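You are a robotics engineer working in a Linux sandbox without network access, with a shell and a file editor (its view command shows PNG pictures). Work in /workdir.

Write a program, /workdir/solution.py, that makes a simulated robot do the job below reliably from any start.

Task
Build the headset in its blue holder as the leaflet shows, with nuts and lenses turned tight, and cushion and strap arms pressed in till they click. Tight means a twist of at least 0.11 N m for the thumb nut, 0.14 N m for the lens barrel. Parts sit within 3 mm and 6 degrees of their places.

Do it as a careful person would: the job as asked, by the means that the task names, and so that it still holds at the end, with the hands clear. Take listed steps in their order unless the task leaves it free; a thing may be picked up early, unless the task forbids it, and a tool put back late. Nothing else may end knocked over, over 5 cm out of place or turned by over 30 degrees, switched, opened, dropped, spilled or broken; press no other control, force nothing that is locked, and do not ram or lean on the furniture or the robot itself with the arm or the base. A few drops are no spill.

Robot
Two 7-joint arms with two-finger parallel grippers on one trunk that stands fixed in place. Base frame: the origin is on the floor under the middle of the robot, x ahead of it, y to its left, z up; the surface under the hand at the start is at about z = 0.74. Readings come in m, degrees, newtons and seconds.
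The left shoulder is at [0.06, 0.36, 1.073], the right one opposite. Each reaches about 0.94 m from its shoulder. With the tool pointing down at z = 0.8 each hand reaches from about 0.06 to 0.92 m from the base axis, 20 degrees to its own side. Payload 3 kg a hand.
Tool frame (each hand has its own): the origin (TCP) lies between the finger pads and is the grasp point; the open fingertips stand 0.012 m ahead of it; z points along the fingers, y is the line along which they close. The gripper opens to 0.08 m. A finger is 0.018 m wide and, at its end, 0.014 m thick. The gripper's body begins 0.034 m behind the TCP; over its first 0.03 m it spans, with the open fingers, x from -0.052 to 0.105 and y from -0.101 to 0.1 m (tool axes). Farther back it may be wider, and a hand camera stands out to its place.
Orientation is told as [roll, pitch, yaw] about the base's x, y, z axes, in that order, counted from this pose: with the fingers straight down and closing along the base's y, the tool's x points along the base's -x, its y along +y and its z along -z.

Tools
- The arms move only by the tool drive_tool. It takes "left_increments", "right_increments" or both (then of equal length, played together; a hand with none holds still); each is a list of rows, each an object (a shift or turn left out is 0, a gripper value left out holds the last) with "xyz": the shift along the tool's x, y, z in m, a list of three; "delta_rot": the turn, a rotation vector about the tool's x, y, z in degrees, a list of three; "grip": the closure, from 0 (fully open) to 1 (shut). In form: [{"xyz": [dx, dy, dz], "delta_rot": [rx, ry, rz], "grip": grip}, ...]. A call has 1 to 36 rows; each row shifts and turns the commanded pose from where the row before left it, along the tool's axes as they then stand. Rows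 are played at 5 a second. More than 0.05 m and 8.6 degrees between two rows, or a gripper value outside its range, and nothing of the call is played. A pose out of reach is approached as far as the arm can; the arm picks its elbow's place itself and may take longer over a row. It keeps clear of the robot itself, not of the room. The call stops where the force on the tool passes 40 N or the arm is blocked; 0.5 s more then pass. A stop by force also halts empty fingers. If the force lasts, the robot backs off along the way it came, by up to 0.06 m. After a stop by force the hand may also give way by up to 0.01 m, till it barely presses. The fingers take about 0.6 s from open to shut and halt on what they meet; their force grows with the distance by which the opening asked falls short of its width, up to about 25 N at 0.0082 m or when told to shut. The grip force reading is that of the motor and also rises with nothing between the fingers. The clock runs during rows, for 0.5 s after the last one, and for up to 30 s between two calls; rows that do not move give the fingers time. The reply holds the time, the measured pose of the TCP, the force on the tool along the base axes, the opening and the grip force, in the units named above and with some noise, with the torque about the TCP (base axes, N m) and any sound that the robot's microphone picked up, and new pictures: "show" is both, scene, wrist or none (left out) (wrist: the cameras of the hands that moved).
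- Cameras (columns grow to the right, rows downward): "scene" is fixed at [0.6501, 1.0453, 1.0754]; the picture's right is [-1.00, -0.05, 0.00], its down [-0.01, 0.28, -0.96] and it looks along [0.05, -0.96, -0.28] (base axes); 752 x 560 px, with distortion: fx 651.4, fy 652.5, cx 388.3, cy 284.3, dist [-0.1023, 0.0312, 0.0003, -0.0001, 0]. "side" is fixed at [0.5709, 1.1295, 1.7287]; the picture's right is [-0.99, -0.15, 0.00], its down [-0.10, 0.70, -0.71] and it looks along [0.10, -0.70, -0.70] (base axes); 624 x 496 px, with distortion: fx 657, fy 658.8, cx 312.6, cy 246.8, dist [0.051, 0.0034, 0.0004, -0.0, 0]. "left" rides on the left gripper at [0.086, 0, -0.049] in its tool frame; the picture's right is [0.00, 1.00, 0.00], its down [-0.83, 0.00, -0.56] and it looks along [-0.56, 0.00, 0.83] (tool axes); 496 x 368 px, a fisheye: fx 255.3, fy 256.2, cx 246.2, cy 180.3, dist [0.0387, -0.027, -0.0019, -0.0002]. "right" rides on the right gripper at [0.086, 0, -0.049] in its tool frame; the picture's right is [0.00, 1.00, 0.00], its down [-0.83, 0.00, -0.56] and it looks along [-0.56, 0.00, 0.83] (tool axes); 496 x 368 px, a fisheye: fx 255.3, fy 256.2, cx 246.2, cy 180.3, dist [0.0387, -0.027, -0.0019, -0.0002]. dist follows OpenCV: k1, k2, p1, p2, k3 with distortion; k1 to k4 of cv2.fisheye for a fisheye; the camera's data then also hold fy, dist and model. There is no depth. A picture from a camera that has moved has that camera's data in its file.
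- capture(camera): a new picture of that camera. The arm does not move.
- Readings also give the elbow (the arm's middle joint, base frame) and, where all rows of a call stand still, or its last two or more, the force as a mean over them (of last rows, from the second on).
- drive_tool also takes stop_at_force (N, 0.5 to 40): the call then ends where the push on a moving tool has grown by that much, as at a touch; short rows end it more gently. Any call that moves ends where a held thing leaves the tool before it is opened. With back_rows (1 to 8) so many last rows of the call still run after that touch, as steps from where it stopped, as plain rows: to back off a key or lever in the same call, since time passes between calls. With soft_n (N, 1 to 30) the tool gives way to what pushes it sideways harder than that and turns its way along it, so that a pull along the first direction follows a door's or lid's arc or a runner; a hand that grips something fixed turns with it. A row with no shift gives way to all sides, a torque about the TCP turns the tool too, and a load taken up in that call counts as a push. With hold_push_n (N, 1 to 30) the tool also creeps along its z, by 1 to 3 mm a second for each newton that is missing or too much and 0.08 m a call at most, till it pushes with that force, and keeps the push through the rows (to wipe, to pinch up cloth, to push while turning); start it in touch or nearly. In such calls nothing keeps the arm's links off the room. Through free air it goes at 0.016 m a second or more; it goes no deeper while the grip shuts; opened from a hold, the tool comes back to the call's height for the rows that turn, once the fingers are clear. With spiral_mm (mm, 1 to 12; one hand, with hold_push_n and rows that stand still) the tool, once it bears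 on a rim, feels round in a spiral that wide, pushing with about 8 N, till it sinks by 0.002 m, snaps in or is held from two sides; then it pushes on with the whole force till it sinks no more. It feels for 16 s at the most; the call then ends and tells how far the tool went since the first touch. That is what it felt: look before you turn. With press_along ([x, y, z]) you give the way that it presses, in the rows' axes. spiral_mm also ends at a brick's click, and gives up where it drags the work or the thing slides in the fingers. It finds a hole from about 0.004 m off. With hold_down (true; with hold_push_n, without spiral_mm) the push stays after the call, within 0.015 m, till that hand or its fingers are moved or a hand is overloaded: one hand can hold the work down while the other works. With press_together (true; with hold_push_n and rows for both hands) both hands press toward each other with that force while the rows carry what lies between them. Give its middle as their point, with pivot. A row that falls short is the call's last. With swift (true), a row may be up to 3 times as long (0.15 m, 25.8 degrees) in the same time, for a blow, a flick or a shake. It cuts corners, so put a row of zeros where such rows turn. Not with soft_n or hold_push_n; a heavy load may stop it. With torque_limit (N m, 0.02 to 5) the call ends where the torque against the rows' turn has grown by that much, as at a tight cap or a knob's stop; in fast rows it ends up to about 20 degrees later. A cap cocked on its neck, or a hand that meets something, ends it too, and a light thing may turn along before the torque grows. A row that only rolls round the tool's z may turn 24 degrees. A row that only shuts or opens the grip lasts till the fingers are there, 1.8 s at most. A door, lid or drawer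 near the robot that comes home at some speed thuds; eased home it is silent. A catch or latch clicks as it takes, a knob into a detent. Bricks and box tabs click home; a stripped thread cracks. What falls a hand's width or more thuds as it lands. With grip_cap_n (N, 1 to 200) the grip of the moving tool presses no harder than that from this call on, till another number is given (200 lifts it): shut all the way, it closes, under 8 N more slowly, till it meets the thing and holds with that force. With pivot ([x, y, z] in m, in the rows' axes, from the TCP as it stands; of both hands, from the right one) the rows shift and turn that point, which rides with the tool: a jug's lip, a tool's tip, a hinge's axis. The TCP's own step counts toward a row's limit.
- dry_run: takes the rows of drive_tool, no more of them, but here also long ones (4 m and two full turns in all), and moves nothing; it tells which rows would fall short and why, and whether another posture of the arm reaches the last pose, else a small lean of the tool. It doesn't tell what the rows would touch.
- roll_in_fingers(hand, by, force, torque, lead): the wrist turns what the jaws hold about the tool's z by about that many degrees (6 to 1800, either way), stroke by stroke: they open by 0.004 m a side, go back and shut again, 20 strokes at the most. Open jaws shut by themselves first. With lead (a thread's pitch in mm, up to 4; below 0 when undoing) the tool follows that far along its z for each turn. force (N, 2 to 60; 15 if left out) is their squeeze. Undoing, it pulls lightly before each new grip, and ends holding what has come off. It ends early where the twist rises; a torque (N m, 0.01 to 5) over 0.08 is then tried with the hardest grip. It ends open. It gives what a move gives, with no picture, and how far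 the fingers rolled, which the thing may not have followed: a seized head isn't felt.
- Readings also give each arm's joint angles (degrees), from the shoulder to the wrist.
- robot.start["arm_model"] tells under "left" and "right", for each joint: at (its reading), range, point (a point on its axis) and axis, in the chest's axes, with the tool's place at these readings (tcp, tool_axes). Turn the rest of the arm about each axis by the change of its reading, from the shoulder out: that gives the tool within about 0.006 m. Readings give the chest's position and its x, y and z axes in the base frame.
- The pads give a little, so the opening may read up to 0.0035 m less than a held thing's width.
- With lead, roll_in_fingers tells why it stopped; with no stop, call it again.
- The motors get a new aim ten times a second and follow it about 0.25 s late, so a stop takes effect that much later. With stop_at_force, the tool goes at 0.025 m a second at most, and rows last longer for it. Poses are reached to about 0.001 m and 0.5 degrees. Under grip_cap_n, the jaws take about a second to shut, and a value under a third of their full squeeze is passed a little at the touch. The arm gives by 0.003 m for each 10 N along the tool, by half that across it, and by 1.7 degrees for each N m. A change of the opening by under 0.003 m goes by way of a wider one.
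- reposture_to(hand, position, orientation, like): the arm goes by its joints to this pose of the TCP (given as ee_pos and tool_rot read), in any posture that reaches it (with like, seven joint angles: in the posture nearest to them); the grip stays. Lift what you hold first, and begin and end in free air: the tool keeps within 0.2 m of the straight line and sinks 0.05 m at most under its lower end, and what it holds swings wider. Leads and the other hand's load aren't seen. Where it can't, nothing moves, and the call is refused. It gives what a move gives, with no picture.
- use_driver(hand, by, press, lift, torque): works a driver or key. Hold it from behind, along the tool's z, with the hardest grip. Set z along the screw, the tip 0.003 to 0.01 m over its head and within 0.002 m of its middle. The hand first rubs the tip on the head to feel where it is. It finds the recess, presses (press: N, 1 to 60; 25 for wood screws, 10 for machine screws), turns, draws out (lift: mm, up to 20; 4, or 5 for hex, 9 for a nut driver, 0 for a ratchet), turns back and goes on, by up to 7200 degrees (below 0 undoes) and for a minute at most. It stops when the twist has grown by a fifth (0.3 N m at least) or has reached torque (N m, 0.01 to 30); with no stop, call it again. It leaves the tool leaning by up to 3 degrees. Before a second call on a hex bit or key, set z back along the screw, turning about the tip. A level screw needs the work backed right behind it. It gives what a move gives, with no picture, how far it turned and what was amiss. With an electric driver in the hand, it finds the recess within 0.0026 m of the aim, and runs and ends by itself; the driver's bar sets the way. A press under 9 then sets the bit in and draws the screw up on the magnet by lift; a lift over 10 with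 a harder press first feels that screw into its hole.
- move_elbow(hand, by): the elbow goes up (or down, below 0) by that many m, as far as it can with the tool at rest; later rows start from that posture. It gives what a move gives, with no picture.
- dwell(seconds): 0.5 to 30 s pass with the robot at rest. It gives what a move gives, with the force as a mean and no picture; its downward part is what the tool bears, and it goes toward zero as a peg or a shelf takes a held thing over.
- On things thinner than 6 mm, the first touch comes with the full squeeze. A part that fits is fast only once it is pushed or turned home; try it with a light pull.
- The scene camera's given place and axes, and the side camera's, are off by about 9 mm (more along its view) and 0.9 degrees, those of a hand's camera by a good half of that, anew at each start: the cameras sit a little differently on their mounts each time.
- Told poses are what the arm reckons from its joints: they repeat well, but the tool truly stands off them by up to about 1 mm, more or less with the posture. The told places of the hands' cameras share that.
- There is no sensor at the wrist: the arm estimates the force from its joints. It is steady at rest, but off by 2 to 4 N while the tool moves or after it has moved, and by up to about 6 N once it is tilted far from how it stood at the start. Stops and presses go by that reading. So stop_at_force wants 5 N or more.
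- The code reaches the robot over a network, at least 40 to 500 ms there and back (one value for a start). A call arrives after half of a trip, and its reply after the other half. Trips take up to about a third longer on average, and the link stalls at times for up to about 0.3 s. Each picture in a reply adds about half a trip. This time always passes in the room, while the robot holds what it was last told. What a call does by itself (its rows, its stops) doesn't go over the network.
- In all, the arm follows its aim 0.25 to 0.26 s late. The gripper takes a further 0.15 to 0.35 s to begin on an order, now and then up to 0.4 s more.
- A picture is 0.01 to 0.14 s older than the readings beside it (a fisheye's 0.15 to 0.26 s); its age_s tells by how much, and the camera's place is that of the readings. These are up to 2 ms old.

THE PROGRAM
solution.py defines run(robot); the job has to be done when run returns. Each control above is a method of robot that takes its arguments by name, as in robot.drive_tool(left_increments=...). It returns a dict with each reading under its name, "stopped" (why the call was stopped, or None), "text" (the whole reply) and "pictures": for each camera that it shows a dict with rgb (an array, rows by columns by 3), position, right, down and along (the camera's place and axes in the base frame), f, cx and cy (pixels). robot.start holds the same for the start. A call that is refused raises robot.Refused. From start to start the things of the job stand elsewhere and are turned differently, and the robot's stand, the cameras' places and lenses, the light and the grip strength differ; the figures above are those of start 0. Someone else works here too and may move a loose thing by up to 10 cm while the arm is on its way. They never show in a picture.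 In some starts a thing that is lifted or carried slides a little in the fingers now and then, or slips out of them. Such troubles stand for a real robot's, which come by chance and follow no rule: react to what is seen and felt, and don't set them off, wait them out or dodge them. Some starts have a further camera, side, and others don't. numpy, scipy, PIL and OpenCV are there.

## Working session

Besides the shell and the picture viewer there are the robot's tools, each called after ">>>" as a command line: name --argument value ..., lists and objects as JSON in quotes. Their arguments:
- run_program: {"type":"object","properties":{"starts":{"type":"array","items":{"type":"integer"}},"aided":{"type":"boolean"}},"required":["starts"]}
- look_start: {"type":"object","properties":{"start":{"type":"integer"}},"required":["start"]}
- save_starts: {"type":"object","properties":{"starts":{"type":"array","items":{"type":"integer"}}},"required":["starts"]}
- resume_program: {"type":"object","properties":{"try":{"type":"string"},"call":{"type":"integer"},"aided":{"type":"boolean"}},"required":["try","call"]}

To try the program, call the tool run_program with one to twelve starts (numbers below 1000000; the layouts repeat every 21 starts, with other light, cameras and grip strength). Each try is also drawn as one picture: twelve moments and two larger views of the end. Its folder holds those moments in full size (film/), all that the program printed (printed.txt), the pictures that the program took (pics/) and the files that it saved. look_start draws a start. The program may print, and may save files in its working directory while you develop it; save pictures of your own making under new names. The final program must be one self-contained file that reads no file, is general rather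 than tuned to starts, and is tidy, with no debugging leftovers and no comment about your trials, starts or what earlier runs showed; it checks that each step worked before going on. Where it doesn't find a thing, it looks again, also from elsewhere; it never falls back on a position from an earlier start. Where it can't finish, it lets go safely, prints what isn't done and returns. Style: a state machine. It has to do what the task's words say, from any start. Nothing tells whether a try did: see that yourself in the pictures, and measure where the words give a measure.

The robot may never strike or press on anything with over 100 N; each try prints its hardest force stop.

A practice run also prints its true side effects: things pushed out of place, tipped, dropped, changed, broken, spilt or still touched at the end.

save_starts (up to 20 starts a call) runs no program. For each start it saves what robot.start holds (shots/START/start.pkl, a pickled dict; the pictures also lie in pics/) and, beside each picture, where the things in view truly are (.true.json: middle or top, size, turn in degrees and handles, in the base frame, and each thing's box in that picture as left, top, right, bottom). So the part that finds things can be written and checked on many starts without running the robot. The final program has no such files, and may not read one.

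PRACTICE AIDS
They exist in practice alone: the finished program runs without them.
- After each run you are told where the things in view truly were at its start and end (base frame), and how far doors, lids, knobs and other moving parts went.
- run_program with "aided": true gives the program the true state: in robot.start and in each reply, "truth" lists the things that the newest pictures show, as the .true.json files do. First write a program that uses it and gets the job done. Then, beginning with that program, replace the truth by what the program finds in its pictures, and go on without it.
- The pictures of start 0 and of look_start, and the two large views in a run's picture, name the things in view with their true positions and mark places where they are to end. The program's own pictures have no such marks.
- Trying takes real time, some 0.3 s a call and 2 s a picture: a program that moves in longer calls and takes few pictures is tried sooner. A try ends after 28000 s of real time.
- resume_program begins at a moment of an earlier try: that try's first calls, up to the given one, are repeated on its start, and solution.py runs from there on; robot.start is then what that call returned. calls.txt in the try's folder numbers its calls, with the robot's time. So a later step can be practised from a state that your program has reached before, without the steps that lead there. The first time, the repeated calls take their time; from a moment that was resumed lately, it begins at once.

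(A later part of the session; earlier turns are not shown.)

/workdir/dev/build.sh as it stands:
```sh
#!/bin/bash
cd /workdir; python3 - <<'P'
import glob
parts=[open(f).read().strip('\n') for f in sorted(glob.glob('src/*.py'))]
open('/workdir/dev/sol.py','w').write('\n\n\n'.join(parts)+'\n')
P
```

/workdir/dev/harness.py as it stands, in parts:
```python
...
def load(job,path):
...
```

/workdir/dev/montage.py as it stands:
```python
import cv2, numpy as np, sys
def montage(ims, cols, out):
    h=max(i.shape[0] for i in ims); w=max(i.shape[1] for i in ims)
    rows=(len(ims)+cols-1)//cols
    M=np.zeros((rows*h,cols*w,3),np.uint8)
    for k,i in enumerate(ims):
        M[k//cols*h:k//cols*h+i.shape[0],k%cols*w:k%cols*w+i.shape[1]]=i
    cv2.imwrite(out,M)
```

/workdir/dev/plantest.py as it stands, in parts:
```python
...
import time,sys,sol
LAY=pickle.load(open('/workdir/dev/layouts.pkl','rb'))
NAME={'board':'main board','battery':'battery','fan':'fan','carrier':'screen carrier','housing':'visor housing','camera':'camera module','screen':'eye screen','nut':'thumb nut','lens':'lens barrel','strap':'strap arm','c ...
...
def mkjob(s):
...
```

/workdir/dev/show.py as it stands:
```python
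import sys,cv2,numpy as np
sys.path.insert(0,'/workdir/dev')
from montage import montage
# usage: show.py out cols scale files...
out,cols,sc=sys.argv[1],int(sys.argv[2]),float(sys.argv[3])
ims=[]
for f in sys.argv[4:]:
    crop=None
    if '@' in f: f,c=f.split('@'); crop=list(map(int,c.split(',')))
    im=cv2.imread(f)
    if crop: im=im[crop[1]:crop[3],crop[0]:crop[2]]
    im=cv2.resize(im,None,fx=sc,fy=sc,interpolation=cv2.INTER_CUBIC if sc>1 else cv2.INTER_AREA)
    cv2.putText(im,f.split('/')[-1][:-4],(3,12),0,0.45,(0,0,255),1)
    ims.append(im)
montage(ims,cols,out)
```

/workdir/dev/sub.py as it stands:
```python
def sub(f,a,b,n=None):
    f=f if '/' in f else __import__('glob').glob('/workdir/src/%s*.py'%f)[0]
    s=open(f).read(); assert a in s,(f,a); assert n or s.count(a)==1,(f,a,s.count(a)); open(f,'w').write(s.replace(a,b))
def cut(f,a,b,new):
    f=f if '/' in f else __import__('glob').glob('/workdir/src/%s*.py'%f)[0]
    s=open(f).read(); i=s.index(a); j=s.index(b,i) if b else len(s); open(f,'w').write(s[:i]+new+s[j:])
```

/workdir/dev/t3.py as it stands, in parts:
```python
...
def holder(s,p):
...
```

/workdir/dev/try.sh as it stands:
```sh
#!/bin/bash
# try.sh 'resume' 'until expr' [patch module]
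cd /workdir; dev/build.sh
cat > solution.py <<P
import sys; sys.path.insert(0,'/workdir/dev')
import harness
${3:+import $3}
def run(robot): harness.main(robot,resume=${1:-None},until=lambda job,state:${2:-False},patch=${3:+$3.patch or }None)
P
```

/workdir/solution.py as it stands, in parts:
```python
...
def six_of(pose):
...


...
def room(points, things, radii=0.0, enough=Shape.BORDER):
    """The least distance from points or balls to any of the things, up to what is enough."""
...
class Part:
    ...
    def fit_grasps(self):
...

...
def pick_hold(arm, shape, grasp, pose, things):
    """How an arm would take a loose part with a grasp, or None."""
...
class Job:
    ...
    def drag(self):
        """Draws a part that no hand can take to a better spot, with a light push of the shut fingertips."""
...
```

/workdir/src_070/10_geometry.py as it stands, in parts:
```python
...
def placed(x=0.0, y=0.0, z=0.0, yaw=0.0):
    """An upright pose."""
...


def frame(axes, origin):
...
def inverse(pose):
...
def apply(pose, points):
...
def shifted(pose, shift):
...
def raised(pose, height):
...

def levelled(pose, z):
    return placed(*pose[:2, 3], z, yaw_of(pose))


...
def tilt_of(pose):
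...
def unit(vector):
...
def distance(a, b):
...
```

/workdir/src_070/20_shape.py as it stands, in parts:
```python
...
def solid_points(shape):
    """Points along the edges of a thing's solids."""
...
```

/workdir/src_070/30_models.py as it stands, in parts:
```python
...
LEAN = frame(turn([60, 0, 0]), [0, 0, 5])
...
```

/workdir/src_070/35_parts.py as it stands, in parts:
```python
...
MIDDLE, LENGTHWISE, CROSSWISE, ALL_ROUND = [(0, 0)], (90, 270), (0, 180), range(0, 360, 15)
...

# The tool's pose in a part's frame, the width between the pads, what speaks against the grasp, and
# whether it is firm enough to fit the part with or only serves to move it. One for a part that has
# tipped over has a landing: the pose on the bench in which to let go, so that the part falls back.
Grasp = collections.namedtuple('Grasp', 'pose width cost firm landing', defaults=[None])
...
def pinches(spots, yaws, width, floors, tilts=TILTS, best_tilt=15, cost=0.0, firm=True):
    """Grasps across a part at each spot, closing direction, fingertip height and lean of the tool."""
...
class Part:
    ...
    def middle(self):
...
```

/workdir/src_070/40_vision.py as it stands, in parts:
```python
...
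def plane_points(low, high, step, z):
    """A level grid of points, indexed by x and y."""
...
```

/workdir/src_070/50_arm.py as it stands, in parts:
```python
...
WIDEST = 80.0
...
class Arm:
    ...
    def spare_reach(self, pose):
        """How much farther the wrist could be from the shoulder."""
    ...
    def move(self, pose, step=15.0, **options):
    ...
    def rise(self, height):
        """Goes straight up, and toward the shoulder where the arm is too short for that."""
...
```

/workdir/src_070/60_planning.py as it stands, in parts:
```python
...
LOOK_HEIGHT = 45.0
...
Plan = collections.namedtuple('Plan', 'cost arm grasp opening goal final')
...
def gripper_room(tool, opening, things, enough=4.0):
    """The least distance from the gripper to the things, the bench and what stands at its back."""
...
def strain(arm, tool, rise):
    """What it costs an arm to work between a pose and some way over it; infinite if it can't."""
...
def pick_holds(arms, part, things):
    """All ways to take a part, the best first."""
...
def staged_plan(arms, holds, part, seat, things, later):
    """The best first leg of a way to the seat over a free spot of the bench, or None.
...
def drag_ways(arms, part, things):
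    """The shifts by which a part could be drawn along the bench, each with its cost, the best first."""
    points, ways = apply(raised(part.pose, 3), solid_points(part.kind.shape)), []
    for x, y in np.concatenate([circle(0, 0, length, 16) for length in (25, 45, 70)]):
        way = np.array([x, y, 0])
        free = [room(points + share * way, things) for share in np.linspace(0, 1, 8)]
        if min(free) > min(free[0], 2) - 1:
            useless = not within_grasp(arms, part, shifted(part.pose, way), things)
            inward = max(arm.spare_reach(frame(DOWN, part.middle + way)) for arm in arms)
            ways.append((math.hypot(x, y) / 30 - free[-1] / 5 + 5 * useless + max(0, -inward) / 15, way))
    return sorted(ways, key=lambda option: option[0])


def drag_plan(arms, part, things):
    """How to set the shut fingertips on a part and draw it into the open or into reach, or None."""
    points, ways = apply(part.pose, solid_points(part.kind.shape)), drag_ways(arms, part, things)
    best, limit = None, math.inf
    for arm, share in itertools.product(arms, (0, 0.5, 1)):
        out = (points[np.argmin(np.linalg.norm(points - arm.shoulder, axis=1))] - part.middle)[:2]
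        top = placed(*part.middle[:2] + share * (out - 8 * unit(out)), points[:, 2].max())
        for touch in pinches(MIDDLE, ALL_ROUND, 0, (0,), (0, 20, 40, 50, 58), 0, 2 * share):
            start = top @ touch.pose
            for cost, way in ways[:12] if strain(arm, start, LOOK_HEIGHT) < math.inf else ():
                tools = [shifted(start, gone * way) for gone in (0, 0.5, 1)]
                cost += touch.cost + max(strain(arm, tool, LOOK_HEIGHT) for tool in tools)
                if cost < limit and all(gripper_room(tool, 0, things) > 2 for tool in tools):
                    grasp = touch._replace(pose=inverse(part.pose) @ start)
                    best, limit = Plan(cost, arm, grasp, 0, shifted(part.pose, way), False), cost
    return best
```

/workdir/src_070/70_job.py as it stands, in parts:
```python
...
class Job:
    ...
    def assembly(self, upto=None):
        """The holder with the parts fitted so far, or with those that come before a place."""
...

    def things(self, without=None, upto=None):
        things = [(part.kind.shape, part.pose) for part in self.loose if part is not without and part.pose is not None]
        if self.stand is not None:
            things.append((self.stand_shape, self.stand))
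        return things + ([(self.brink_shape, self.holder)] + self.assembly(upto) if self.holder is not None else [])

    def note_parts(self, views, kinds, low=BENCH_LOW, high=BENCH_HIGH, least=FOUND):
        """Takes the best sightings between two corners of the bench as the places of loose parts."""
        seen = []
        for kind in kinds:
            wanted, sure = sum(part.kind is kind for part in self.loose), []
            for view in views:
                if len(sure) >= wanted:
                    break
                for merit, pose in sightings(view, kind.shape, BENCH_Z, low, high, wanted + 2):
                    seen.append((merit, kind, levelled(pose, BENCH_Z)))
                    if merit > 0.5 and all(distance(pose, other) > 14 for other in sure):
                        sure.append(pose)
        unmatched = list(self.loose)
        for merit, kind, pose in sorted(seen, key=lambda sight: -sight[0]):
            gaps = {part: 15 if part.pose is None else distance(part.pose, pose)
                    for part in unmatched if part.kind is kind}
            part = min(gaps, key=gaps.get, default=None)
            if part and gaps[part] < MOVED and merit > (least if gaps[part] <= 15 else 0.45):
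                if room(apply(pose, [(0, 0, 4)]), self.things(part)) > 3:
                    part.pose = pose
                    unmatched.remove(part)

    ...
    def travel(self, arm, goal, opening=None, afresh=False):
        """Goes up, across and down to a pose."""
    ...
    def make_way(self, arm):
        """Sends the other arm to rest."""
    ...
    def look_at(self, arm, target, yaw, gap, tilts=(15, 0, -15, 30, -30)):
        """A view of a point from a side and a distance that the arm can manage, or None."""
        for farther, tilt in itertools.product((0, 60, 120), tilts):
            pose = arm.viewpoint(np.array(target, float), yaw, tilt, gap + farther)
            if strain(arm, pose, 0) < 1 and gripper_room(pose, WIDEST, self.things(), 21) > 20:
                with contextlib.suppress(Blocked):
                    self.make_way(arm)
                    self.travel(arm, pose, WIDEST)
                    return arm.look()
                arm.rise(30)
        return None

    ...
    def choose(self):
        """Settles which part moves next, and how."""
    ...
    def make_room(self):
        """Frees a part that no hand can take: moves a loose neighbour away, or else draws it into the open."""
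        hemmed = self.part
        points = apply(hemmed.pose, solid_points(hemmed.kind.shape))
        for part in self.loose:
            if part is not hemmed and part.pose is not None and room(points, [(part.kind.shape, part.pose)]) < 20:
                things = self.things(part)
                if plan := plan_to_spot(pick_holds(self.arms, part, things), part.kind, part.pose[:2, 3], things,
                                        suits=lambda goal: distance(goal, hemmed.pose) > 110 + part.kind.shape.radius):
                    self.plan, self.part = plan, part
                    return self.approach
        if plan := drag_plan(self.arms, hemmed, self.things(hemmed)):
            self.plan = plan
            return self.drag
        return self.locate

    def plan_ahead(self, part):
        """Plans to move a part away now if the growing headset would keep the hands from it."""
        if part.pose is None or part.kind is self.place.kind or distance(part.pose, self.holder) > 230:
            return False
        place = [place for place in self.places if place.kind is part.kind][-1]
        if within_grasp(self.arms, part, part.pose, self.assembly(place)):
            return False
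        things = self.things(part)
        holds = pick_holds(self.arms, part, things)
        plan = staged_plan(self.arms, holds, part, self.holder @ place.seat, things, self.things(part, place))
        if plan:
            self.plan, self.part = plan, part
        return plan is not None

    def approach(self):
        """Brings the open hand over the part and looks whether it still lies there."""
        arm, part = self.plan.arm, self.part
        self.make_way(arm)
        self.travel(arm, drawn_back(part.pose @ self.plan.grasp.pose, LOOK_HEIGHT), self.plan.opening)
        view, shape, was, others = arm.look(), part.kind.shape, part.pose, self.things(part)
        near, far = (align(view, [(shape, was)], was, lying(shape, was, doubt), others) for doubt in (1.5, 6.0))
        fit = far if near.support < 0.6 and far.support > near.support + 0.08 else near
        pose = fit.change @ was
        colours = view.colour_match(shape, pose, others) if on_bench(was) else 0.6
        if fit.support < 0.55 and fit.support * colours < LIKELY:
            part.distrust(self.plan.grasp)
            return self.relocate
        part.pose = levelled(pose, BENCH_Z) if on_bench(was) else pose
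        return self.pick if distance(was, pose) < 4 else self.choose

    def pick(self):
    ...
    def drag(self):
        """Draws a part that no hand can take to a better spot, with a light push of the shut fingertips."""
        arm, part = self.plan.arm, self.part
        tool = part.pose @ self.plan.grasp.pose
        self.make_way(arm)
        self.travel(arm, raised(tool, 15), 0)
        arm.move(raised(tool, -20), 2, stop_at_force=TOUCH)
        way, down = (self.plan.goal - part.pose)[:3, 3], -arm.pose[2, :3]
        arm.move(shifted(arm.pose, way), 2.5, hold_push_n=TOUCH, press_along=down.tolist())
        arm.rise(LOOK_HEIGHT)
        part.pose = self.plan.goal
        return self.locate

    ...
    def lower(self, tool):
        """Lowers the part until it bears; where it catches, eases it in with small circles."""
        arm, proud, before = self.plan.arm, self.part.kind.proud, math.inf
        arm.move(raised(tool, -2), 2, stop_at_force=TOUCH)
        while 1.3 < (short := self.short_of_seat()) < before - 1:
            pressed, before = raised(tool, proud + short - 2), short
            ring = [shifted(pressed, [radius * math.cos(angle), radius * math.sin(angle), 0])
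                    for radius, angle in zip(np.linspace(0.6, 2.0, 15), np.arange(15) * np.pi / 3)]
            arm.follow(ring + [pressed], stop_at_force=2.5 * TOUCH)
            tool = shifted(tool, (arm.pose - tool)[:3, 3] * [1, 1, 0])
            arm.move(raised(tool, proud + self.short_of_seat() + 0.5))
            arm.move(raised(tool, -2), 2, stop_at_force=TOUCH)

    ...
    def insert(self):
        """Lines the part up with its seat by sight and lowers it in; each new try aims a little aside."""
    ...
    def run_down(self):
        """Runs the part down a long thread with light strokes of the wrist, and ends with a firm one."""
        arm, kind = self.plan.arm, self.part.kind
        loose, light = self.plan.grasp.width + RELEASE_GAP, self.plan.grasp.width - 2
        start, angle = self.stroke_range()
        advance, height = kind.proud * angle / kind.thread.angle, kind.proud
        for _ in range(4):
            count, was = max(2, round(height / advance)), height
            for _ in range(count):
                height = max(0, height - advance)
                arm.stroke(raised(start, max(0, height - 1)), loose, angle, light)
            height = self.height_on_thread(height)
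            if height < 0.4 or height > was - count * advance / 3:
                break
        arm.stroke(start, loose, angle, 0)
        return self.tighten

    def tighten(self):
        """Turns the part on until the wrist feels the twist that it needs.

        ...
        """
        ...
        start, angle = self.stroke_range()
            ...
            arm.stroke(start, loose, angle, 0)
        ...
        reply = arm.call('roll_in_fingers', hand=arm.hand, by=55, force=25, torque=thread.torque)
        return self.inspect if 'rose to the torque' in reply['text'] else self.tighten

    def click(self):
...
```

```bash
cd /workdir; grep -n "def plane_points" -A8 src/*.py; cat > /tmp/e.py <<'P'
import sys; sys.path.insert(0,'/workdir/dev')
from sub import *
sub('10','''def levelled(pose, z):''','''def plumb_with(pose, other):
    """A pose shifted level until it is straight over or under another."""
    return frame(pose[:3, :3], [*other[:2, 3], pose[2, 3]])


def levelled(pose, z):''')
sub('70','tool = shifted(tool, (arm.pose - tool)[:3, 3] * [1, 1, 0])','tool = plumb_with(tool, arm.pose)')
sub('70','''        """Runs the part down a long thread with light strokes of the wrist, and ends with a firm one."""
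''','''        """Runs the part down a long thread with light strokes of the wrist, and ends with a firm one.

        Each stroke begins where the part has drawn the tool to, since a steady push aside would tip the headset.
        """
''')
sub('70','''loose, angle, light)
''','''loose, angle, light)
                start = plumb_with(start, arm.pose)
''')
sub('70','''        return self.inspect if 'rose to the torque' in reply['text'] else self.tighten
''','''        if 'shut on nothing' in reply['text']:
            arm.rise(LOOK_HEIGHT)
            return self.locate
        return self.inspect if 'rose to the torque' in reply['text'] else self.tighten
''')
sub('60','for length in (25, 45, 70)]','for length in (25, 45, 70, 100)]')
sub('60','np.linspace(0, 1, 8)]','np.linspace(0, 1, 10)]')
cut('60','def drag_plan(',None,'''def touches(spot):
    """The tool's poses that set the shut fingertips on a spot, or one finger of the open hand, which gets farther."""
    for touch, side in itertools.product(pinches(MIDDLE, ALL_ROUND, 0, (0,), (0, 20, 35, 45, 55), 0), (0, -1, 1)):
        tool = placed(*spot) @ touch.pose @ placed(y=side * (WIDEST / 2 + 7))
        yield touch.cost + abs(side), tool, abs(side) * WIDEST


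def drag_plan(arms, part, things):
    """How to press on a part and draw it into the open or into reach, or None.

    The part tips up if the line of the push, which friction slants, meets the bench outside its footing.
    """
    points, ways = apply(part.pose, solid_points(part.kind.shape)), drag_ways(arms, part, things)[:16]
    low, high = points.min(0), points.max(0)
    footing = cv2.convexHull(points[points[:, 2] < low[2] + 3, :2].astype(np.float32))

    def inside(spot):
        return cv2.pointPolygonTest(footing, spot[:2].tolist(), True)

    spots = plane_points(low[:2], high[:2], 1.5, high[2]).reshape(-1, 3)
    depths, best, limit = np.array([inside(spot) for spot in spots]), None, math.inf
    for least, arm in itertools.product((None, 20, 14, 10, 7, 4), arms):
        spot = min(spots[depths >= min(least or 0, depths.max())],
                   key=lambda spot: math.dist(spot, arm.shoulder if least else part.middle))
        slants = [max(0, 4 - inside(spot + 0.5 * (high - low)[2] * unit(way))) for _, way in ways]
        for effort, tool, opening in touches(spot):
            effort += 2 * math.dist(spot[:2], part.middle[:2]) / part.kind.shape.radius + strain(arm, tool, LOOK_HEIGHT)
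            costs = [effort + cost + 1.2 * slant for (cost, _), slant in zip(ways, slants)]
            if min(costs, default=limit) >= limit or gripper_room(tool, opening, things) <= 2:
                continue
            for cost, (_, way) in zip(costs, ways):
                cost += strain(arm, shifted(tool, way), LOOK_HEIGHT) / 2
                if cost < limit and all(gripper_room(shifted(tool, gone * way), opening, things) > 2
                                        for gone in (1, 0.75, 0.5, 0.25)):
                    grasp = Grasp(inverse(part.pose) @ tool, 0, 0.0, False)
                    best, limit = Plan(cost, arm, grasp, opening, shifted(part.pose, way), False), cost
    return best
''')
sub('70','''            self.plan = plan
            return self.drag
''','''            self.plan = plan
            return self.approach
''')
sub('70','''        plan = staged_plan(self.arms, holds, part, self.holder @ place.seat, things, self.things(part, place))
        if plan:
''','''        plan = staged_plan(self.arms, holds, part, self.holder @ place.seat, things, self.things(part, place))
        if not holds and self.tries['drag'] < 4 and not pick_holds(self.arms, part, self.fixtures()):
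            plan = drag_plan(self.arms, part, things)
            self.tries['drag'] += 1 if plan else 4
        if plan:
''')
cut('70','    def things(self','    def note_parts','''    def fixtures(self, upto=None):
        stand = [] if self.stand is None else [(self.stand_shape, self.stand)]
        return stand + ([] if self.holder is None else [(self.brink_shape, self.holder)] + self.assembly(upto))

    def things(self, without=None, upto=None):
        loose = [(part.kind.shape, part.pose) for part in self.loose if part is not without and part.pose is not None]
        return loose + self.fixtures(upto)

''')
sub('70','''        return self.pick if distance(was, pose) < 4 else self.choose
''','''        if distance(was, pose) > 4:
            return self.choose
        return self.pick if self.plan.grasp.width else self.drag
''')
sub('70','''"""Brings the open hand over the part''','''"""Brings the hand over the part''')
sub('70','''with a light push of the shut fingertips."""''','''with a light push of the fingertips."""''')
sub('70','''        self.make_way(arm)
        self.travel(arm, raised(tool, 15), 0)
        arm.move(raised(tool, -20), 2''','''        arm.move(raised(tool, 15))
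        arm.move(raised(tool, -20), 2''')
sub('35','''# The tool's pose in a part's frame, the width between the pads, what speaks against the grasp, and
# whether it is firm enough to fit the part with or only serves to move it. One for a part that has
# tipped over has a landing: the pose on the bench in which to let go, so that the part falls back.''','''# The tool's pose in a part's frame, the width between the pads (0 for a mere touch), what speaks against
# the grasp, and whether it is firm enough to fit the part with or only serves to move it. One for a part
# that has tipped over has a landing: the pose on the bench in which to let go, so that the part falls back.''')
P
python3 /tmp/e.py; dev/build.sh; cat > /tmp/f.py <<'P'
import sys; sys.path.insert(0,'/workdir/dev')
from plantest import *
for s,name,pose,leaf in ((129,'screen carrier',placed(918,-10,740,97),placed(957,-90,740,-97)),(130,'eye screen',placed(905,23,740,83),placed(955,-46,740,-83)),(130,'eye screen',placed(905,23,740,60),placed(955,-46,740,-83))):
    job=mkjob(s%21); job.stand=leaf@LEAN
    part=min([p for p in job.loose if p.kind.name==name],key=lambda p:distance(p.pose,pose)); part.pose=pose
    for it in range(4):
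        t0=time.time(); st=job.choose(); P=job.plan; T=job.part.pose@P.grasp.pose
        print(s,st.__name__,job.part.kind.name,P.arm.hand,'w',P.grasp.width,'open',P.opening,'cost %.1f'%P.cost,'tilt %.0f'%(180-tilt_of(T)),T[:3,3].round(),'reach %.0f'%P.arm.spare_reach(T),'way',(P.goal-job.part.pose)[:2,3].round(),'%.0fs'%(time.time()-t0))
        if job.part is not part or P.grasp.width: break
        part.pose=P.goal
P
python3 /tmp/f.py
```

```text
src/40_vision.py:24:def plane_points(low, high, step, z):
src/40_vision.py-25-    """A level grid of points, indexed by x and y."""
src/40_vision.py-26-    x, y = np.meshgrid(np.arange(low[0], high[0], step), np.arange(low[1], high[1], step), indexing='ij')
src/40_vision.py-27-    return np.stack([x, y, np.full(x.shape, z)], -1)
src/40_vision.py-28-
src/40_vision.py-29-
src/40_vision.py-30-def gripper_boxes(width):
src/40_vision.py-31-    """The gripper as boxes in the tool's frame, each a low and a high corner; fingers first."""
src/40_vision.py-32-    boxes = []
129 approach screen carrier left w 0 open 80.0 cost 11.7 tilt 45 [889.  99. 772.] reach 15 way [-27.  65.] 1s
129 approach screen carrier left w 19 open 33 cost 10.2 tilt 50 [889.  54. 769.] reach 7 way [-121.  335.] 1s
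130 approach eye screen left w 0 open 80.0 cost 7.6 tilt 45 [896.  78. 764.] reach 7 way [-27.  65.] 1s
130 approach strap arm right w 24.5 open 38.5 cost 1.5 tilt 0 [654. -55. 755.] reach 128 way [ -63. -280.] 6s
130 approach eye screen left w 0 open 80.0 cost 8.7 tilt 45 [896.  64. 764.] reach 5 way [-38.  92.] 1s
130 approach strap arm right w 24.5 open 38.5 cost 1.5 tilt 0 [654. -55. 755.] reach 128 way [ -63. -280.] 5s
```

```bash
cd /workdir; sed -n 37,42p runs/070_start130/calls.txt; grep -n "^APPROACH" runs/071_start130/log.txt | head -2;  dev/try.sh "('071_start129',38)" "state=='approach' and job.part.kind.name=='camera module'"
```

```text
37 111.8 s drive_tool
38 112.0 s capture
39 114.6 s drive_tool
40 114.8 s capture
41 128.5 s drive_tool
42 133.9 s drive_tool
30:APPROACH @36 left camera module <- eye screen left tilt 30 stage cost 2.9 open 58 [855.3 36.2 740.0 83.1 0.0]
47:APPROACH @48 left camera module <- strap arm right tilt 0 stage cost 1.5 open 38.5 [650.6 -51.4 740.0 -75.5 0.0]
```

>>> resume_program --try "070_start129" --call 39

```text
start 129: the program ran to its end; ended at 258 s after 44 calls; force stops 0; side effects: none; picture: runs/073_start129/film.png
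truly, at the start (base frame, m): main board middle [0.76, 0.235, 0.746], turned -107.0 degrees; flat battery middle [0.625, 0.071, 0.745], turned -50.0 degrees; cooling fan middle [0.605, 0.178, 0.745], turned -91.0 degrees; screen carrier middle [0.879, 0.068, 0.749], turned 91.0 degrees; visor housing middle [0.862, -0.34, 0.757], turned -91.0 degrees; camera module middle [0.673, 0.253, 0.748], turned 91.0 degrees; eye screen middle [0.59, 0.324, 0.745], turned 97.0 degrees; camera module middle [0.643, 0.322, 0.748], turned -156.0 degrees; eye screen middle [0.897, 0.267, 0.745], turned -108.0 degrees; thumb nut middle [0.771, -0.454, 0.748], turned -144.0 degrees; lens barrel middle [0.593, -0.189, 0.751], turned 76.0 degrees; strap arm middle [0.573, -0.081, 0.745], turned 79.0 degrees; thumb nut middle [0.627, -0.562, 0.748], turned -114.0 degrees; lens barrel middle [0.723, -0.513, 0.751], turned 66.0 degrees; strap arm middle [0.655, -0.061, 0.745], turned -97.0 degrees; face cushion middle [0.7, -0.284, 0.767], turned -95.0 degrees
truly, at the end (base frame, m): main board middle [0.76, 0.235, 0.746], turned -107.0 degrees; flat battery middle [0.625, 0.071, 0.745], turned -50.0 degrees; cooling fan middle [0.605, 0.178, 0.745], turned -91.0 degrees; screen carrier middle [0.771, 0.391, 0.749], turned 0.0 degrees; visor housing middle [0.862, -0.34, 0.757], turned -91.0 degrees; camera module middle [0.673, 0.253, 0.748], turned 91.0 degrees; eye screen middle [0.59, 0.324, 0.745], turned 97.0 degrees; camera module middle [0.643, 0.322, 0.748], turned -156.0 degrees; eye screen middle [0.897, 0.267, 0.745], turned -108.0 degrees; thumb nut middle [0.771, -0.454, 0.748], turned -144.0 degrees; lens barrel middle [0.593, -0.189, 0.751], turned 76.0 degrees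; strap arm middle [0.573, -0.081, 0.745], turned 79.0 degrees; thumb nut middle [0.627, -0.562, 0.748], turned -114.0 degrees; lens barrel middle [0.723, -0.513, 0.751], turned 66.0 degrees; strap arm middle [0.589, -0.33, 0.745], turned -90.0 degrees; face cushion middle [0.7, -0.285, 0.767], turned -95.0 degrees
done [] calls 82 real 105
```

```bash
cd /workdir; cut -c1-230 runs/073_start129/log.txt | head -64;  dev/try.sh "('071_start130',36)" "state=='approach' and job.part.kind.name=='main board'"
```

```text
resumed ('071_start129', 38) approach
APPROACH @38 left camera module <- screen carrier left tilt 40 stage cost 6.5 open 33 [879.7 67.9 740.0 90.7 0.0]
  #39 117s L 3r  [878.2 67.7 814.7] [-0.3 40.2 -179.3] w33.0 F [2.9 -1.0 -1.6] Tz 0.14 q[13 71 10 55 -55 23 -120] 
     fit p40 screen carrier sup 0.14 n221 [-0.03 -0.92 -0.01 0.00 -0.00 0.90]
     fit p40 screen carrier sup 0.15 n267 [3.13 12.89 -0.01 -0.00 -0.00 -3.37]
RELOCATE @40
  #41 120s L 8r  [847.8 67.0 893.9] [-0.4 30.0 -179.4] w79.8 F [2.6 -0.3 -1.6] Tz 0.07 q[8 57 20 68 -46 35 -131] 
     seen p42 screen carrier [(0.56, '[920 -20 94]'), (0.23, '[918 6 94]'), (0.22, '[922 -46 95]')]
CHOOSE @42
APPROACH @42 left camera module <- screen carrier right tilt 45 stage cost 12.5 open 80.0 [919.8 -19.7 740.0 94.5 0.0]
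  #43 131s L 32r  [599.2 660.6 1019.8] [-0.2 0.1 0.1] w79.8 F [-0.2 0.7 -0.5] Tz -0.02 q[-29 15 -0 107 0 58 -29] 
  #44 139s R 35r  [909.2 -139.6 816.7] [0.3 45.1 -179.6] w80.1 F [0.3 -1.9 -1.4] Tz 0.17 q[12 72 1 54 -47 13 -126] 
     fit p45 screen carrier sup 0.60 n266 [-0.72 -1.20 -0.19 0.00 0.03 0.25]
     fit p45 screen carrier sup 0.60 n266 [-0.73 -1.21 -0.18 0.00 0.03 0.25]
DRAG @45
  #46 140s R 3r  [910.2 -140.4 787.5] [0.3 45.1 -179.6] w80.1 F [3.0 -1.9 -2.3] Tz 0.10 q[12 78 1 49 -47 13 -126] 
  #47 144s R 19r saf=8.0 [911.0 -140.0 771.1] [-0.3 45.3 -179.8] w80.1 F [-1.5 -2.4 -1.4] Tz 0.25 q[12 81 1 45 -46 13 -127] STOP 13 force
  #48 150s R 30r hold_push_n=8.0 [883.9 -74.1 770.4] [-1.1 45.6 179.4] w79.5 F [0.2 -5.9 9.6] Tz 0.26 q[19 79 -4 49 -48 13 -116] 
  #49 152s R 4r  [882.7 -73.3 808.3] [-0.3 45.1 179.9] w80.1 F [1.9 -2.4 -2.6] Tz 0.10 q[19 72 -3 56 -49 14 -116] 
LOCATE @49
  #50 159s R 35r  [599.4 -657.3 1018.0] [-0.3 0.4 0.2] w80.1 F [0.4 -2.3 -1.6] Tz -0.03 q[-24 15 -5 107 1 58 -30] 
  #51 166s L 33r  [861.4 48.3 903.1] [0.2 30.0 175.3] w79.8 F [3.1 -1.6 0.2] Tz 0.06 q[9 61 22 60 -43 36 -140] 
     TUMBLED [52] screen carrier merit 0.57 FAR [893.0 45.1 748.8] yaw 95 tilt 0 flat
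EXAMINE @52
  #53 181s L 26r  [833.7 104.9 898.9] [0.0 -9.8 -44.9] w79.8 F [2.1 -0.1 -2.1] Tz -0.03 q[11 59 11 56 -6 58 -26] 
  #55 184s L 12r  [809.2 37.8 898.1] [0.0 -10.0 5.0] w79.8 F [1.4 0.1 -1.5] Tz -0.15 q[25 58 -1 55 -4 58 31] 
     TUMBLED [54, 56] screen carrier merit 0.59 NEAR [892.8 44.6 748.8] yaw 95 tilt 0 flat
CHOOSE @56
APPROACH @56 left camera module <- screen carrier left tilt 50 stage cost 10.7 open 33 [892.8 44.6 740.0 95.0 0.0]
  #57 202s L 34r  [890.8 44.7 814.8] [0.1 50.2 -174.7] w32.4 F [3.3 -1.5 0.2] Tz 0.10 q[22 77 -4 45 -57 21 -104] 
     fit p58 screen carrier sup 0.58 n210 [0.35 -0.56 -0.02 0.00 0.00 -0.02]
     fit p58 screen carrier sup 0.58 n210 [0.36 -0.57 -0.02 0.00 0.00 -0.02]
PICK @58
  #59 203s L 3r  [891.3 45.5 791.9] [0.2 50.2 -174.7] w32.4 F [3.5 -0.8 -0.4] Tz 0.16 q[22 82 -4 39 -56 22 -106] 
  #60 205s L 7r saf=8.0 [891.1 44.8 769.7] [0.1 50.2 -174.7] w32.4 F [3.2 1.1 0.4] Tz -0.06 q[22 89 -2 30 -53 24 -109] 
  #61 207s L 2r  [891.1 44.8 769.9] [-0.4 49.8 -175.1] w17.7 F [3.3 0.8 -0.7] Tz 0.02 q[22 90 -2 29 -53 24 -111] 
     fit p62 screen carrier sup 0.71 n220 [0.04 -0.50 0.07 0.00 0.01 -0.10]
SET_DOWN @62
  #63 215s L 36r  [808.2 288.4 845.0] pg[107.43 63.31 89.55 61.47 21.85 -51.30] w17.7 F [2.2 -0.9 0.2] Tz -0.16 q[-24 53 32 87 19 34 -6] 
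  #64 219s L 14r  [771.4 393.2 803.4] pg[-0.40 1.36 33.57 -0.07 -0.10 -0.46] w17.7 F [1.7 -0.4 0.7] Tz -0.10 q[-27 61 20 72 34 67 57] 
  #65 220s L 5r saf=12.0 [770.3 393.1 787.1] pg[-0.30 0.28 17.27 -0.07 -0.10 -0.06] w17.7 F [0.3 -0.4 -0.6] Tz -0.01 q[-26 63 20 71 34 66 56] 
  #66 222s L 8r saf=8.0 [770.6 393.3 769.8] pg[-0.45 0.58 -0.02 -0.07 -0.20 -0.06] w17.7 F [2.3 -0.3 3.7] Tz -0.10 q[-26 65 19 70 34 66 56] 
  #67 224s L 2r  [770.5 393.3 769.8] pg[-0.50 0.48 -0.03 -0.07 -0.10 -0.06] w17.7 F [1.7 -0.5 1.7] Tz -0.09 q[-26 65 19 70 34 66 56] 
  #68 225s L 2r  [770.5 393.3 769.8] [-0.3 49.9 90.0] w28.8 F [1.7 -0.2 1.5] Tz -0.17 q[-26 65 19 70 34 66 56] 
  #69 226s L 4r  [771.0 392.9 814.6] [-0.3 49.9 90.0] w28.8 F [0.9 -0.2 0.9] Tz -0.16 q[-27 60 20 73 34 67 57] 
CHOOSE @69
APPROACH @69 left camera module <- strap arm right tilt 0 stage cost 0.9 open 38.5 [653.3 -60.7 740.0 -97.2 0.0]
  #70 236s L 23r  [600.3 661.1 1020.1] [0.0 0.1 0.1] w28.8 F [1.4 0.2 0.7] Tz -0.05 q[-43 15 15 107 -5 59 -26] 
  #71 241s R 23r  [653.9 -50.2 795.0] [0.2 0.6 82.7] w39.0 F [0.7 -0.6 -1.1] Tz 0.06 q[13 45 17 97 -18 42 -44] 
     fit p72 strap arm sup 0.58 n140 [-0.76 2.85 -0.19 -0.00 0.00 -0.24]
     fit p72 strap arm sup 0.58 n140 [-0.77 2.87 -0.19 -0.00 0.00 -0.25]
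PICK @72
  #73 242s R 3r  [657.2 -49.1 777.2] [0.2 0.6 82.7] w39.0 F [0.1 -0.7 -2.2] Tz -0.08 q[13 47 16 95 -19 41 -44] 
  #74 244s R 7r saf=8.0 [657.0 -48.7 754.7] [0.1 0.2 82.7] w39.0 F [3.2 -2.4 -1.0] Tz 0.06 q[14 50 15 94 -19 38 -44] 
  #75 246s R 2r  [657.0 -48.7 754.7] [0.1 0.2 82.7] w24.3 F [2.7 -2.9 -0.8] Tz 0.07 q[14 50 15 94 -19 38 -44] 
     fit p76 strap arm sup 0.37 n123 [0.22 -0.85 -0.01 0.00 -0.01 0.35]
SET_DOWN @76
  #77 251s R 20r  [589.8 -317.8 780.2] pg[-0.39 -0.56 25.49 -0.30 -0.00 -0.35] w24.3 F [1.5 0.0 -0.8] Tz -0.04 q[-14 30 16 129 -20 24 -71] 
  #78 252s R 3r saf=12.0 [589.4 -317.7 772.5] pg[-0.49 -0.88 17.79 -0.30 -0.00 0.05] w24.3 F [2.1 -0.3 -1.7] Tz 0.04 q[-13 31 16 128 -21 23 -70] 
  #79 254s R 8r saf=8.0 [590.1 -317.5 754.4] pg[-0.69 -0.16 -0.31 -0.30 -0.00 0.15] w24.3 F [-0.5 -1.7 -0.1] Tz 0.11 q[-12 34 14 127 -22 22 -70] STOP 8 force
  #80 255s R 2r  [590.1 -317.7 754.4] pg[-0.49 -0.16 -0.31 -0.30 -0.00 0.15] w24.3 F [0.4 -2.0 -0.1] Tz 0.11 q[-12 34 14 127 -22 22 -70] 
  #81 257s R 2r  [590.0 -317.6 754.4] [0.4 0.2 89.9] w34.2 F [-0.3 -1.9 -0.3] Tz 0.07 q[-12 34 14 127 -22 22 -70] 
  #82 258s R 4r  [590.2 -318.0 799.4] [0.4 0.2 89.8] w34.2 F [0.7 -2.1 -1.5] Tz -0.08 q[-15 27 18 129 -19 26 -72] 
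CHOOSE @82
```

>>> resume_program --try "070_start130" --call 37

```text
start 130: the program ran to its end; ended at 297 s after 64 calls; force stops 0; side effects: none; picture: runs/074_start130/film.png
truly, at the start (base frame, m): main board middle [0.757, 0.182, 0.746], turned 93.0 degrees; flat battery middle [0.676, 0.107, 0.745], turned -143.0 degrees; cooling fan middle [0.624, 0.195, 0.745], turned 46.0 degrees; screen carrier middle [0.856, 0.316, 0.749], turned -97.0 degrees; visor housing middle [0.889, -0.386, 0.757], turned -96.0 degrees; camera module middle [0.636, 0.254, 0.748], turned 64.0 degrees; eye screen middle [0.856, 0.037, 0.745], turned 83.0 degrees; camera module middle [0.578, 0.053, 0.748], turned 119.0 degrees; eye screen middle [0.846, 0.19, 0.745], turned -170.0 degrees; thumb nut middle [0.569, -0.178, 0.748], turned 58.0 degrees; lens barrel middle [0.636, -0.174, 0.751], turned -78.0 degrees; strap arm middle [0.577, -0.046, 0.745], turned 96.0 degrees; thumb nut middle [0.614, -0.476, 0.748], turned -20.0 degrees; lens barrel middle [0.537, -0.48, 0.751], turned 162.0 degrees; strap arm middle [0.653, -0.05, 0.745], turned -75.0 degrees; face cushion middle [0.71, -0.329, 0.767], turned -90.0 degrees
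truly, at the end (base frame, m): main board middle [0.757, 0.182, 0.746], turned 93.0 degrees; flat battery middle [0.676, 0.107, 0.745], turned -143.0 degrees; cooling fan middle [0.624, 0.195, 0.745], turned 46.0 degrees; screen carrier middle [0.856, 0.316, 0.749], turned -97.0 degrees; visor housing middle [0.889, -0.386, 0.757], turned -96.0 degrees; camera module middle [0.726, -0.097, 0.76], turned -89.0 degrees; eye screen middle [0.888, 0.06, 0.745], turned 81.0 degrees; camera module middle [0.726, -0.003, 0.76], turned 90.0 degrees; eye screen middle [0.846, 0.19, 0.745], turned -170.0 degrees; thumb nut middle [0.569, -0.178, 0.748], turned 58.0 degrees; lens barrel middle [0.636, -0.174, 0.751], turned -78.0 degrees; strap arm middle [0.577, -0.046, 0.745], turned 96.0 degrees; thumb nut middle [0.614, -0.476, 0.748], turned -20.0 degrees; lens barrel middle [0.537, -0.48, 0.751], turned 162.0 degrees; strap arm middle [0.59, -0.29, 0.745], turned -89.0 degrees; face cushion middle [0.71, -0.329, 0.767], turned -90.0 degrees
done ['right camera module'] calls 100 real 131
```

```bash
cd /workdir; cp dev/sol_070.py solution.py; cut -c1-230 runs/074_start130/log.txt | head -34; cat > dev/mc2.py <<'P'
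"""moves by the other person at each approach: can the part still be fetched?"""
from plantest import *
import sys
L=pickle.load(open('/workdir/dev/leaflets.pkl','rb'))
rng=np.random.default_rng(int(sys.argv[1])); N=int(sys.argv[2]); tot=collections.Counter(); bad=collections.Counter(); drag=collections.Counter(); out=[]
for s in range(int(sys.argv[1])%2,21,2):
    job=mkjob(s); l=L[s][-1][0]; job.stand=placed(max(l[0],925),l[1],740,l[5])@LEAN
    for it in range(40):
        st=job.choose()
        if st.__name__!='approach': break
        part,P=job.part,job.plan; was=part.pose; th=job.things(part); pts=solid_points(part.kind.shape); n=0
        for k in range(N*6 if not part.moves else 0):
            a=rng.uniform(0,2*np.pi); r=rng.uniform(50,100); pose=shifted(was,[r*np.cos(a),r*np.sin(a),0])@placed(yaw=rng.normal(0,8))
            Q=apply(pose,pts)
            if room(Q+[0,0,1],th)<3 or Q[:,0].max()>1120 or pose[0,3]<510: continue
            n+=1; part.pose=pose; tot[part.kind.name]+=1
            if not any(pick_hold(a,part.kind.shape,g,pose,th) for g in part.fit_grasps() for a in job.arms):
                d=drag_plan(job.arms,part,th)
                far=min(math.dist(a.shoulder[:2],pose[:2,3]) for a in job.arms)
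                if d: drag[part.kind.name]+=1
                else: bad[part.kind.name]+=1; out.append((s,it,pose))
                print('   ',s,it,job.place.name,'<-',part.kind.name,six_of(pose)[[0,1,5]].round(),'y0',job.holder[1,3],'far %.0f'%far,'drag %.1f'%d.cost if d else 'BAD',flush=True)
            if n>=N: break
        part.pose=was; job.part,job.plan=part,P
        if P.final: job.place.filled=True; job.loose.remove(part)
        else: part.pose=P.goal; part.moves+=1
for k in tot: print(k,tot[k],'drag',drag[k],'bad',bad[k])
P
cd dev; (python3 mc2.py 0 6 > /tmp/mc_0.txt 2>&1 &) ; (python3 mc2.py 1 6 > /tmp/mc_1.txt 2>&1 &); sleep 1
```

```text
resumed ('071_start130', 36) approach
APPROACH @36 left camera module <- eye screen left tilt 30 stage cost 2.9 open 58 [855.3 36.2 740.0 83.1 0.0]
  #37 114s L 3r  [854.3 36.0 804.1] [-0.1 30.1 173.1] w58.1 F [1.7 -0.2 -0.7] Tz 0.14 q[11 72 20 55 -47 31 -139] 
     fit p38 eye screen sup 0.13 n149 [-0.42 3.20 0.05 -0.00 0.00 -0.69]
     fit p38 eye screen sup 0.26 n145 [-0.65 -9.25 -0.00 0.00 0.00 -1.40]
RELOCATE @38
  #39 117s L 8r  [824.3 40.2 894.1] [-0.2 29.8 172.6] w80.1 F [1.2 1.0 -1.1] Tz 0.10 q[7 55 22 73 -47 31 -136] 
     seen p40 eye screen [(0.75, '[905 22 82]'), (0.13, '[850 164 94]')]
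CHOOSE @40
APPROACH @40 left camera module <- eye screen left tilt 45 stage cost 6.3 open 80.0 [905.1 21.8 740.0 81.8 0.0]
  #41 124s L 9r  [889.7 84.3 808.3] [0.4 44.9 -179.9] w80.1 F [1.1 -0.2 -2.3] Tz 0.30 q[14 73 5 53 -58 17 -116] 
     fit p42 eye screen sup 0.75 n122 [0.54 -0.13 -0.10 0.00 -0.01 -0.04]
     fit p42 eye screen sup 0.75 n120 [0.55 -0.12 -0.09 0.00 -0.01 -0.03]
DRAG @42
  #43 126s L 3r  [890.3 84.7 778.8] [-0.3 44.9 179.6] w80.1 F [0.3 1.9 1.0] Tz 0.08 q[15 78 5 48 -57 17 -117] 
  #44 129s L 19r saf=8.0 [891.5 83.8 764.4] [0.9 45.2 -179.7] w80.1 F [1.8 -0.8 0.1] Tz 0.29 q[14 82 5 44 -56 16 -118] STOP 12 force
  #45 134s L 19r hold_push_n=8.0 [873.4 123.2 764.0] [1.3 45.3 -178.9] w80.1 F [3.6 -2.3 8.0] Tz 0.11 q[15 73 -3 59 -62 8 -105] 
  #46 135s L 4r  [872.2 123.9 800.7] [0.3 45.2 -179.1] w80.1 F [3.0 0.2 -2.6] Tz 0.22 q[15 67 -2 65 -63 10 -106] 
LOCATE @46
  #47 142s L 29r  [805.4 144.4 985.1] [0.2 0.7 -44.8] w80.1 F [-0.9 -0.9 -2.0] Tz 0.00 q[11 51 9 54 -8 76 -26] 
  #49 145s L 11r  [771.9 52.6 991.8] [0.7 0.0 5.2] w80.1 F [1.8 0.9 -1.7] Tz 0.08 q[22 50 3 53 -3 77 30] 
  #51 153s L 34r  [856.3 66.5 898.2] [-0.1 29.8 175.3] w80.1 F [0.6 -0.2 -0.8] Tz 0.19 q[7 58 22 66 -43 34 -139] 
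     TUMBLED [48, 50, 52] eye screen merit 0.64 FAR [887.4 58.8 744.5] yaw 81 tilt 0 flat
EXAMINE @52
  #53 188s L 24r  [824.1 121.8 897.9] [0.1 -10.0 -45.0] w80.1 F [2.2 0.1 0.8] Tz 0.01 q[10 54 11 64 -5 54 -27] 
  #55 191s L 10r  [798.6 51.1 897.7] [0.2 -9.8 5.2] w80.1 F [2.7 -0.9 0.0] Tz 0.03 q[25 54 -3 63 -3 54 31] 
     TUMBLED [54, 56] eye screen merit 0.69 NEAR [887.1 58.9 744.5] yaw -99 tilt 0 flat
CHOOSE @56
APPROACH @56 left camera module <- strap arm right tilt 0 stage cost 1.1 open 38.5 [650.6 -51.4 740.0 -75.5 0.0]
  #57 210s L 24r  [597.5 659.2 1020.8] [0.2 -0.3 0.3] w80.1 F [1.9 -1.0 -1.3] Tz 0.09 q[-15 14 -15 108 4 58 -32] 
  #58 215s R 23r  [651.2 -56.5 800.6] [0.0 0.0 104.4] w38.8 F [1.4 2.0 -2.3] Tz 0.07 q[10 44 19 99 -20 41 -65] 
     fit p59 strap arm sup 0.66 n148 [-1.18 2.49 -0.09 -0.00 -0.00 0.01]
     fit p59 strap arm sup 0.66 n148 [-1.22 2.50 -0.11 -0.00 0.00 -0.00]
PICK @59
```

```bash
cd /workdir; R=runs/070_start126; L=$(ls $R/pics/*.png | tail -12); python3 dev/show.py v/a.png 4 1.0 $L; ls $R/film
```

```text
00_0s.png
01_43s.png
02_76s.png
03_151s.png
04_227s.png
05_285s.png
06_405s.png
07_506s.png
08_705s.png
09_975s.png
10_1084s.png
11_1214s.png
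```

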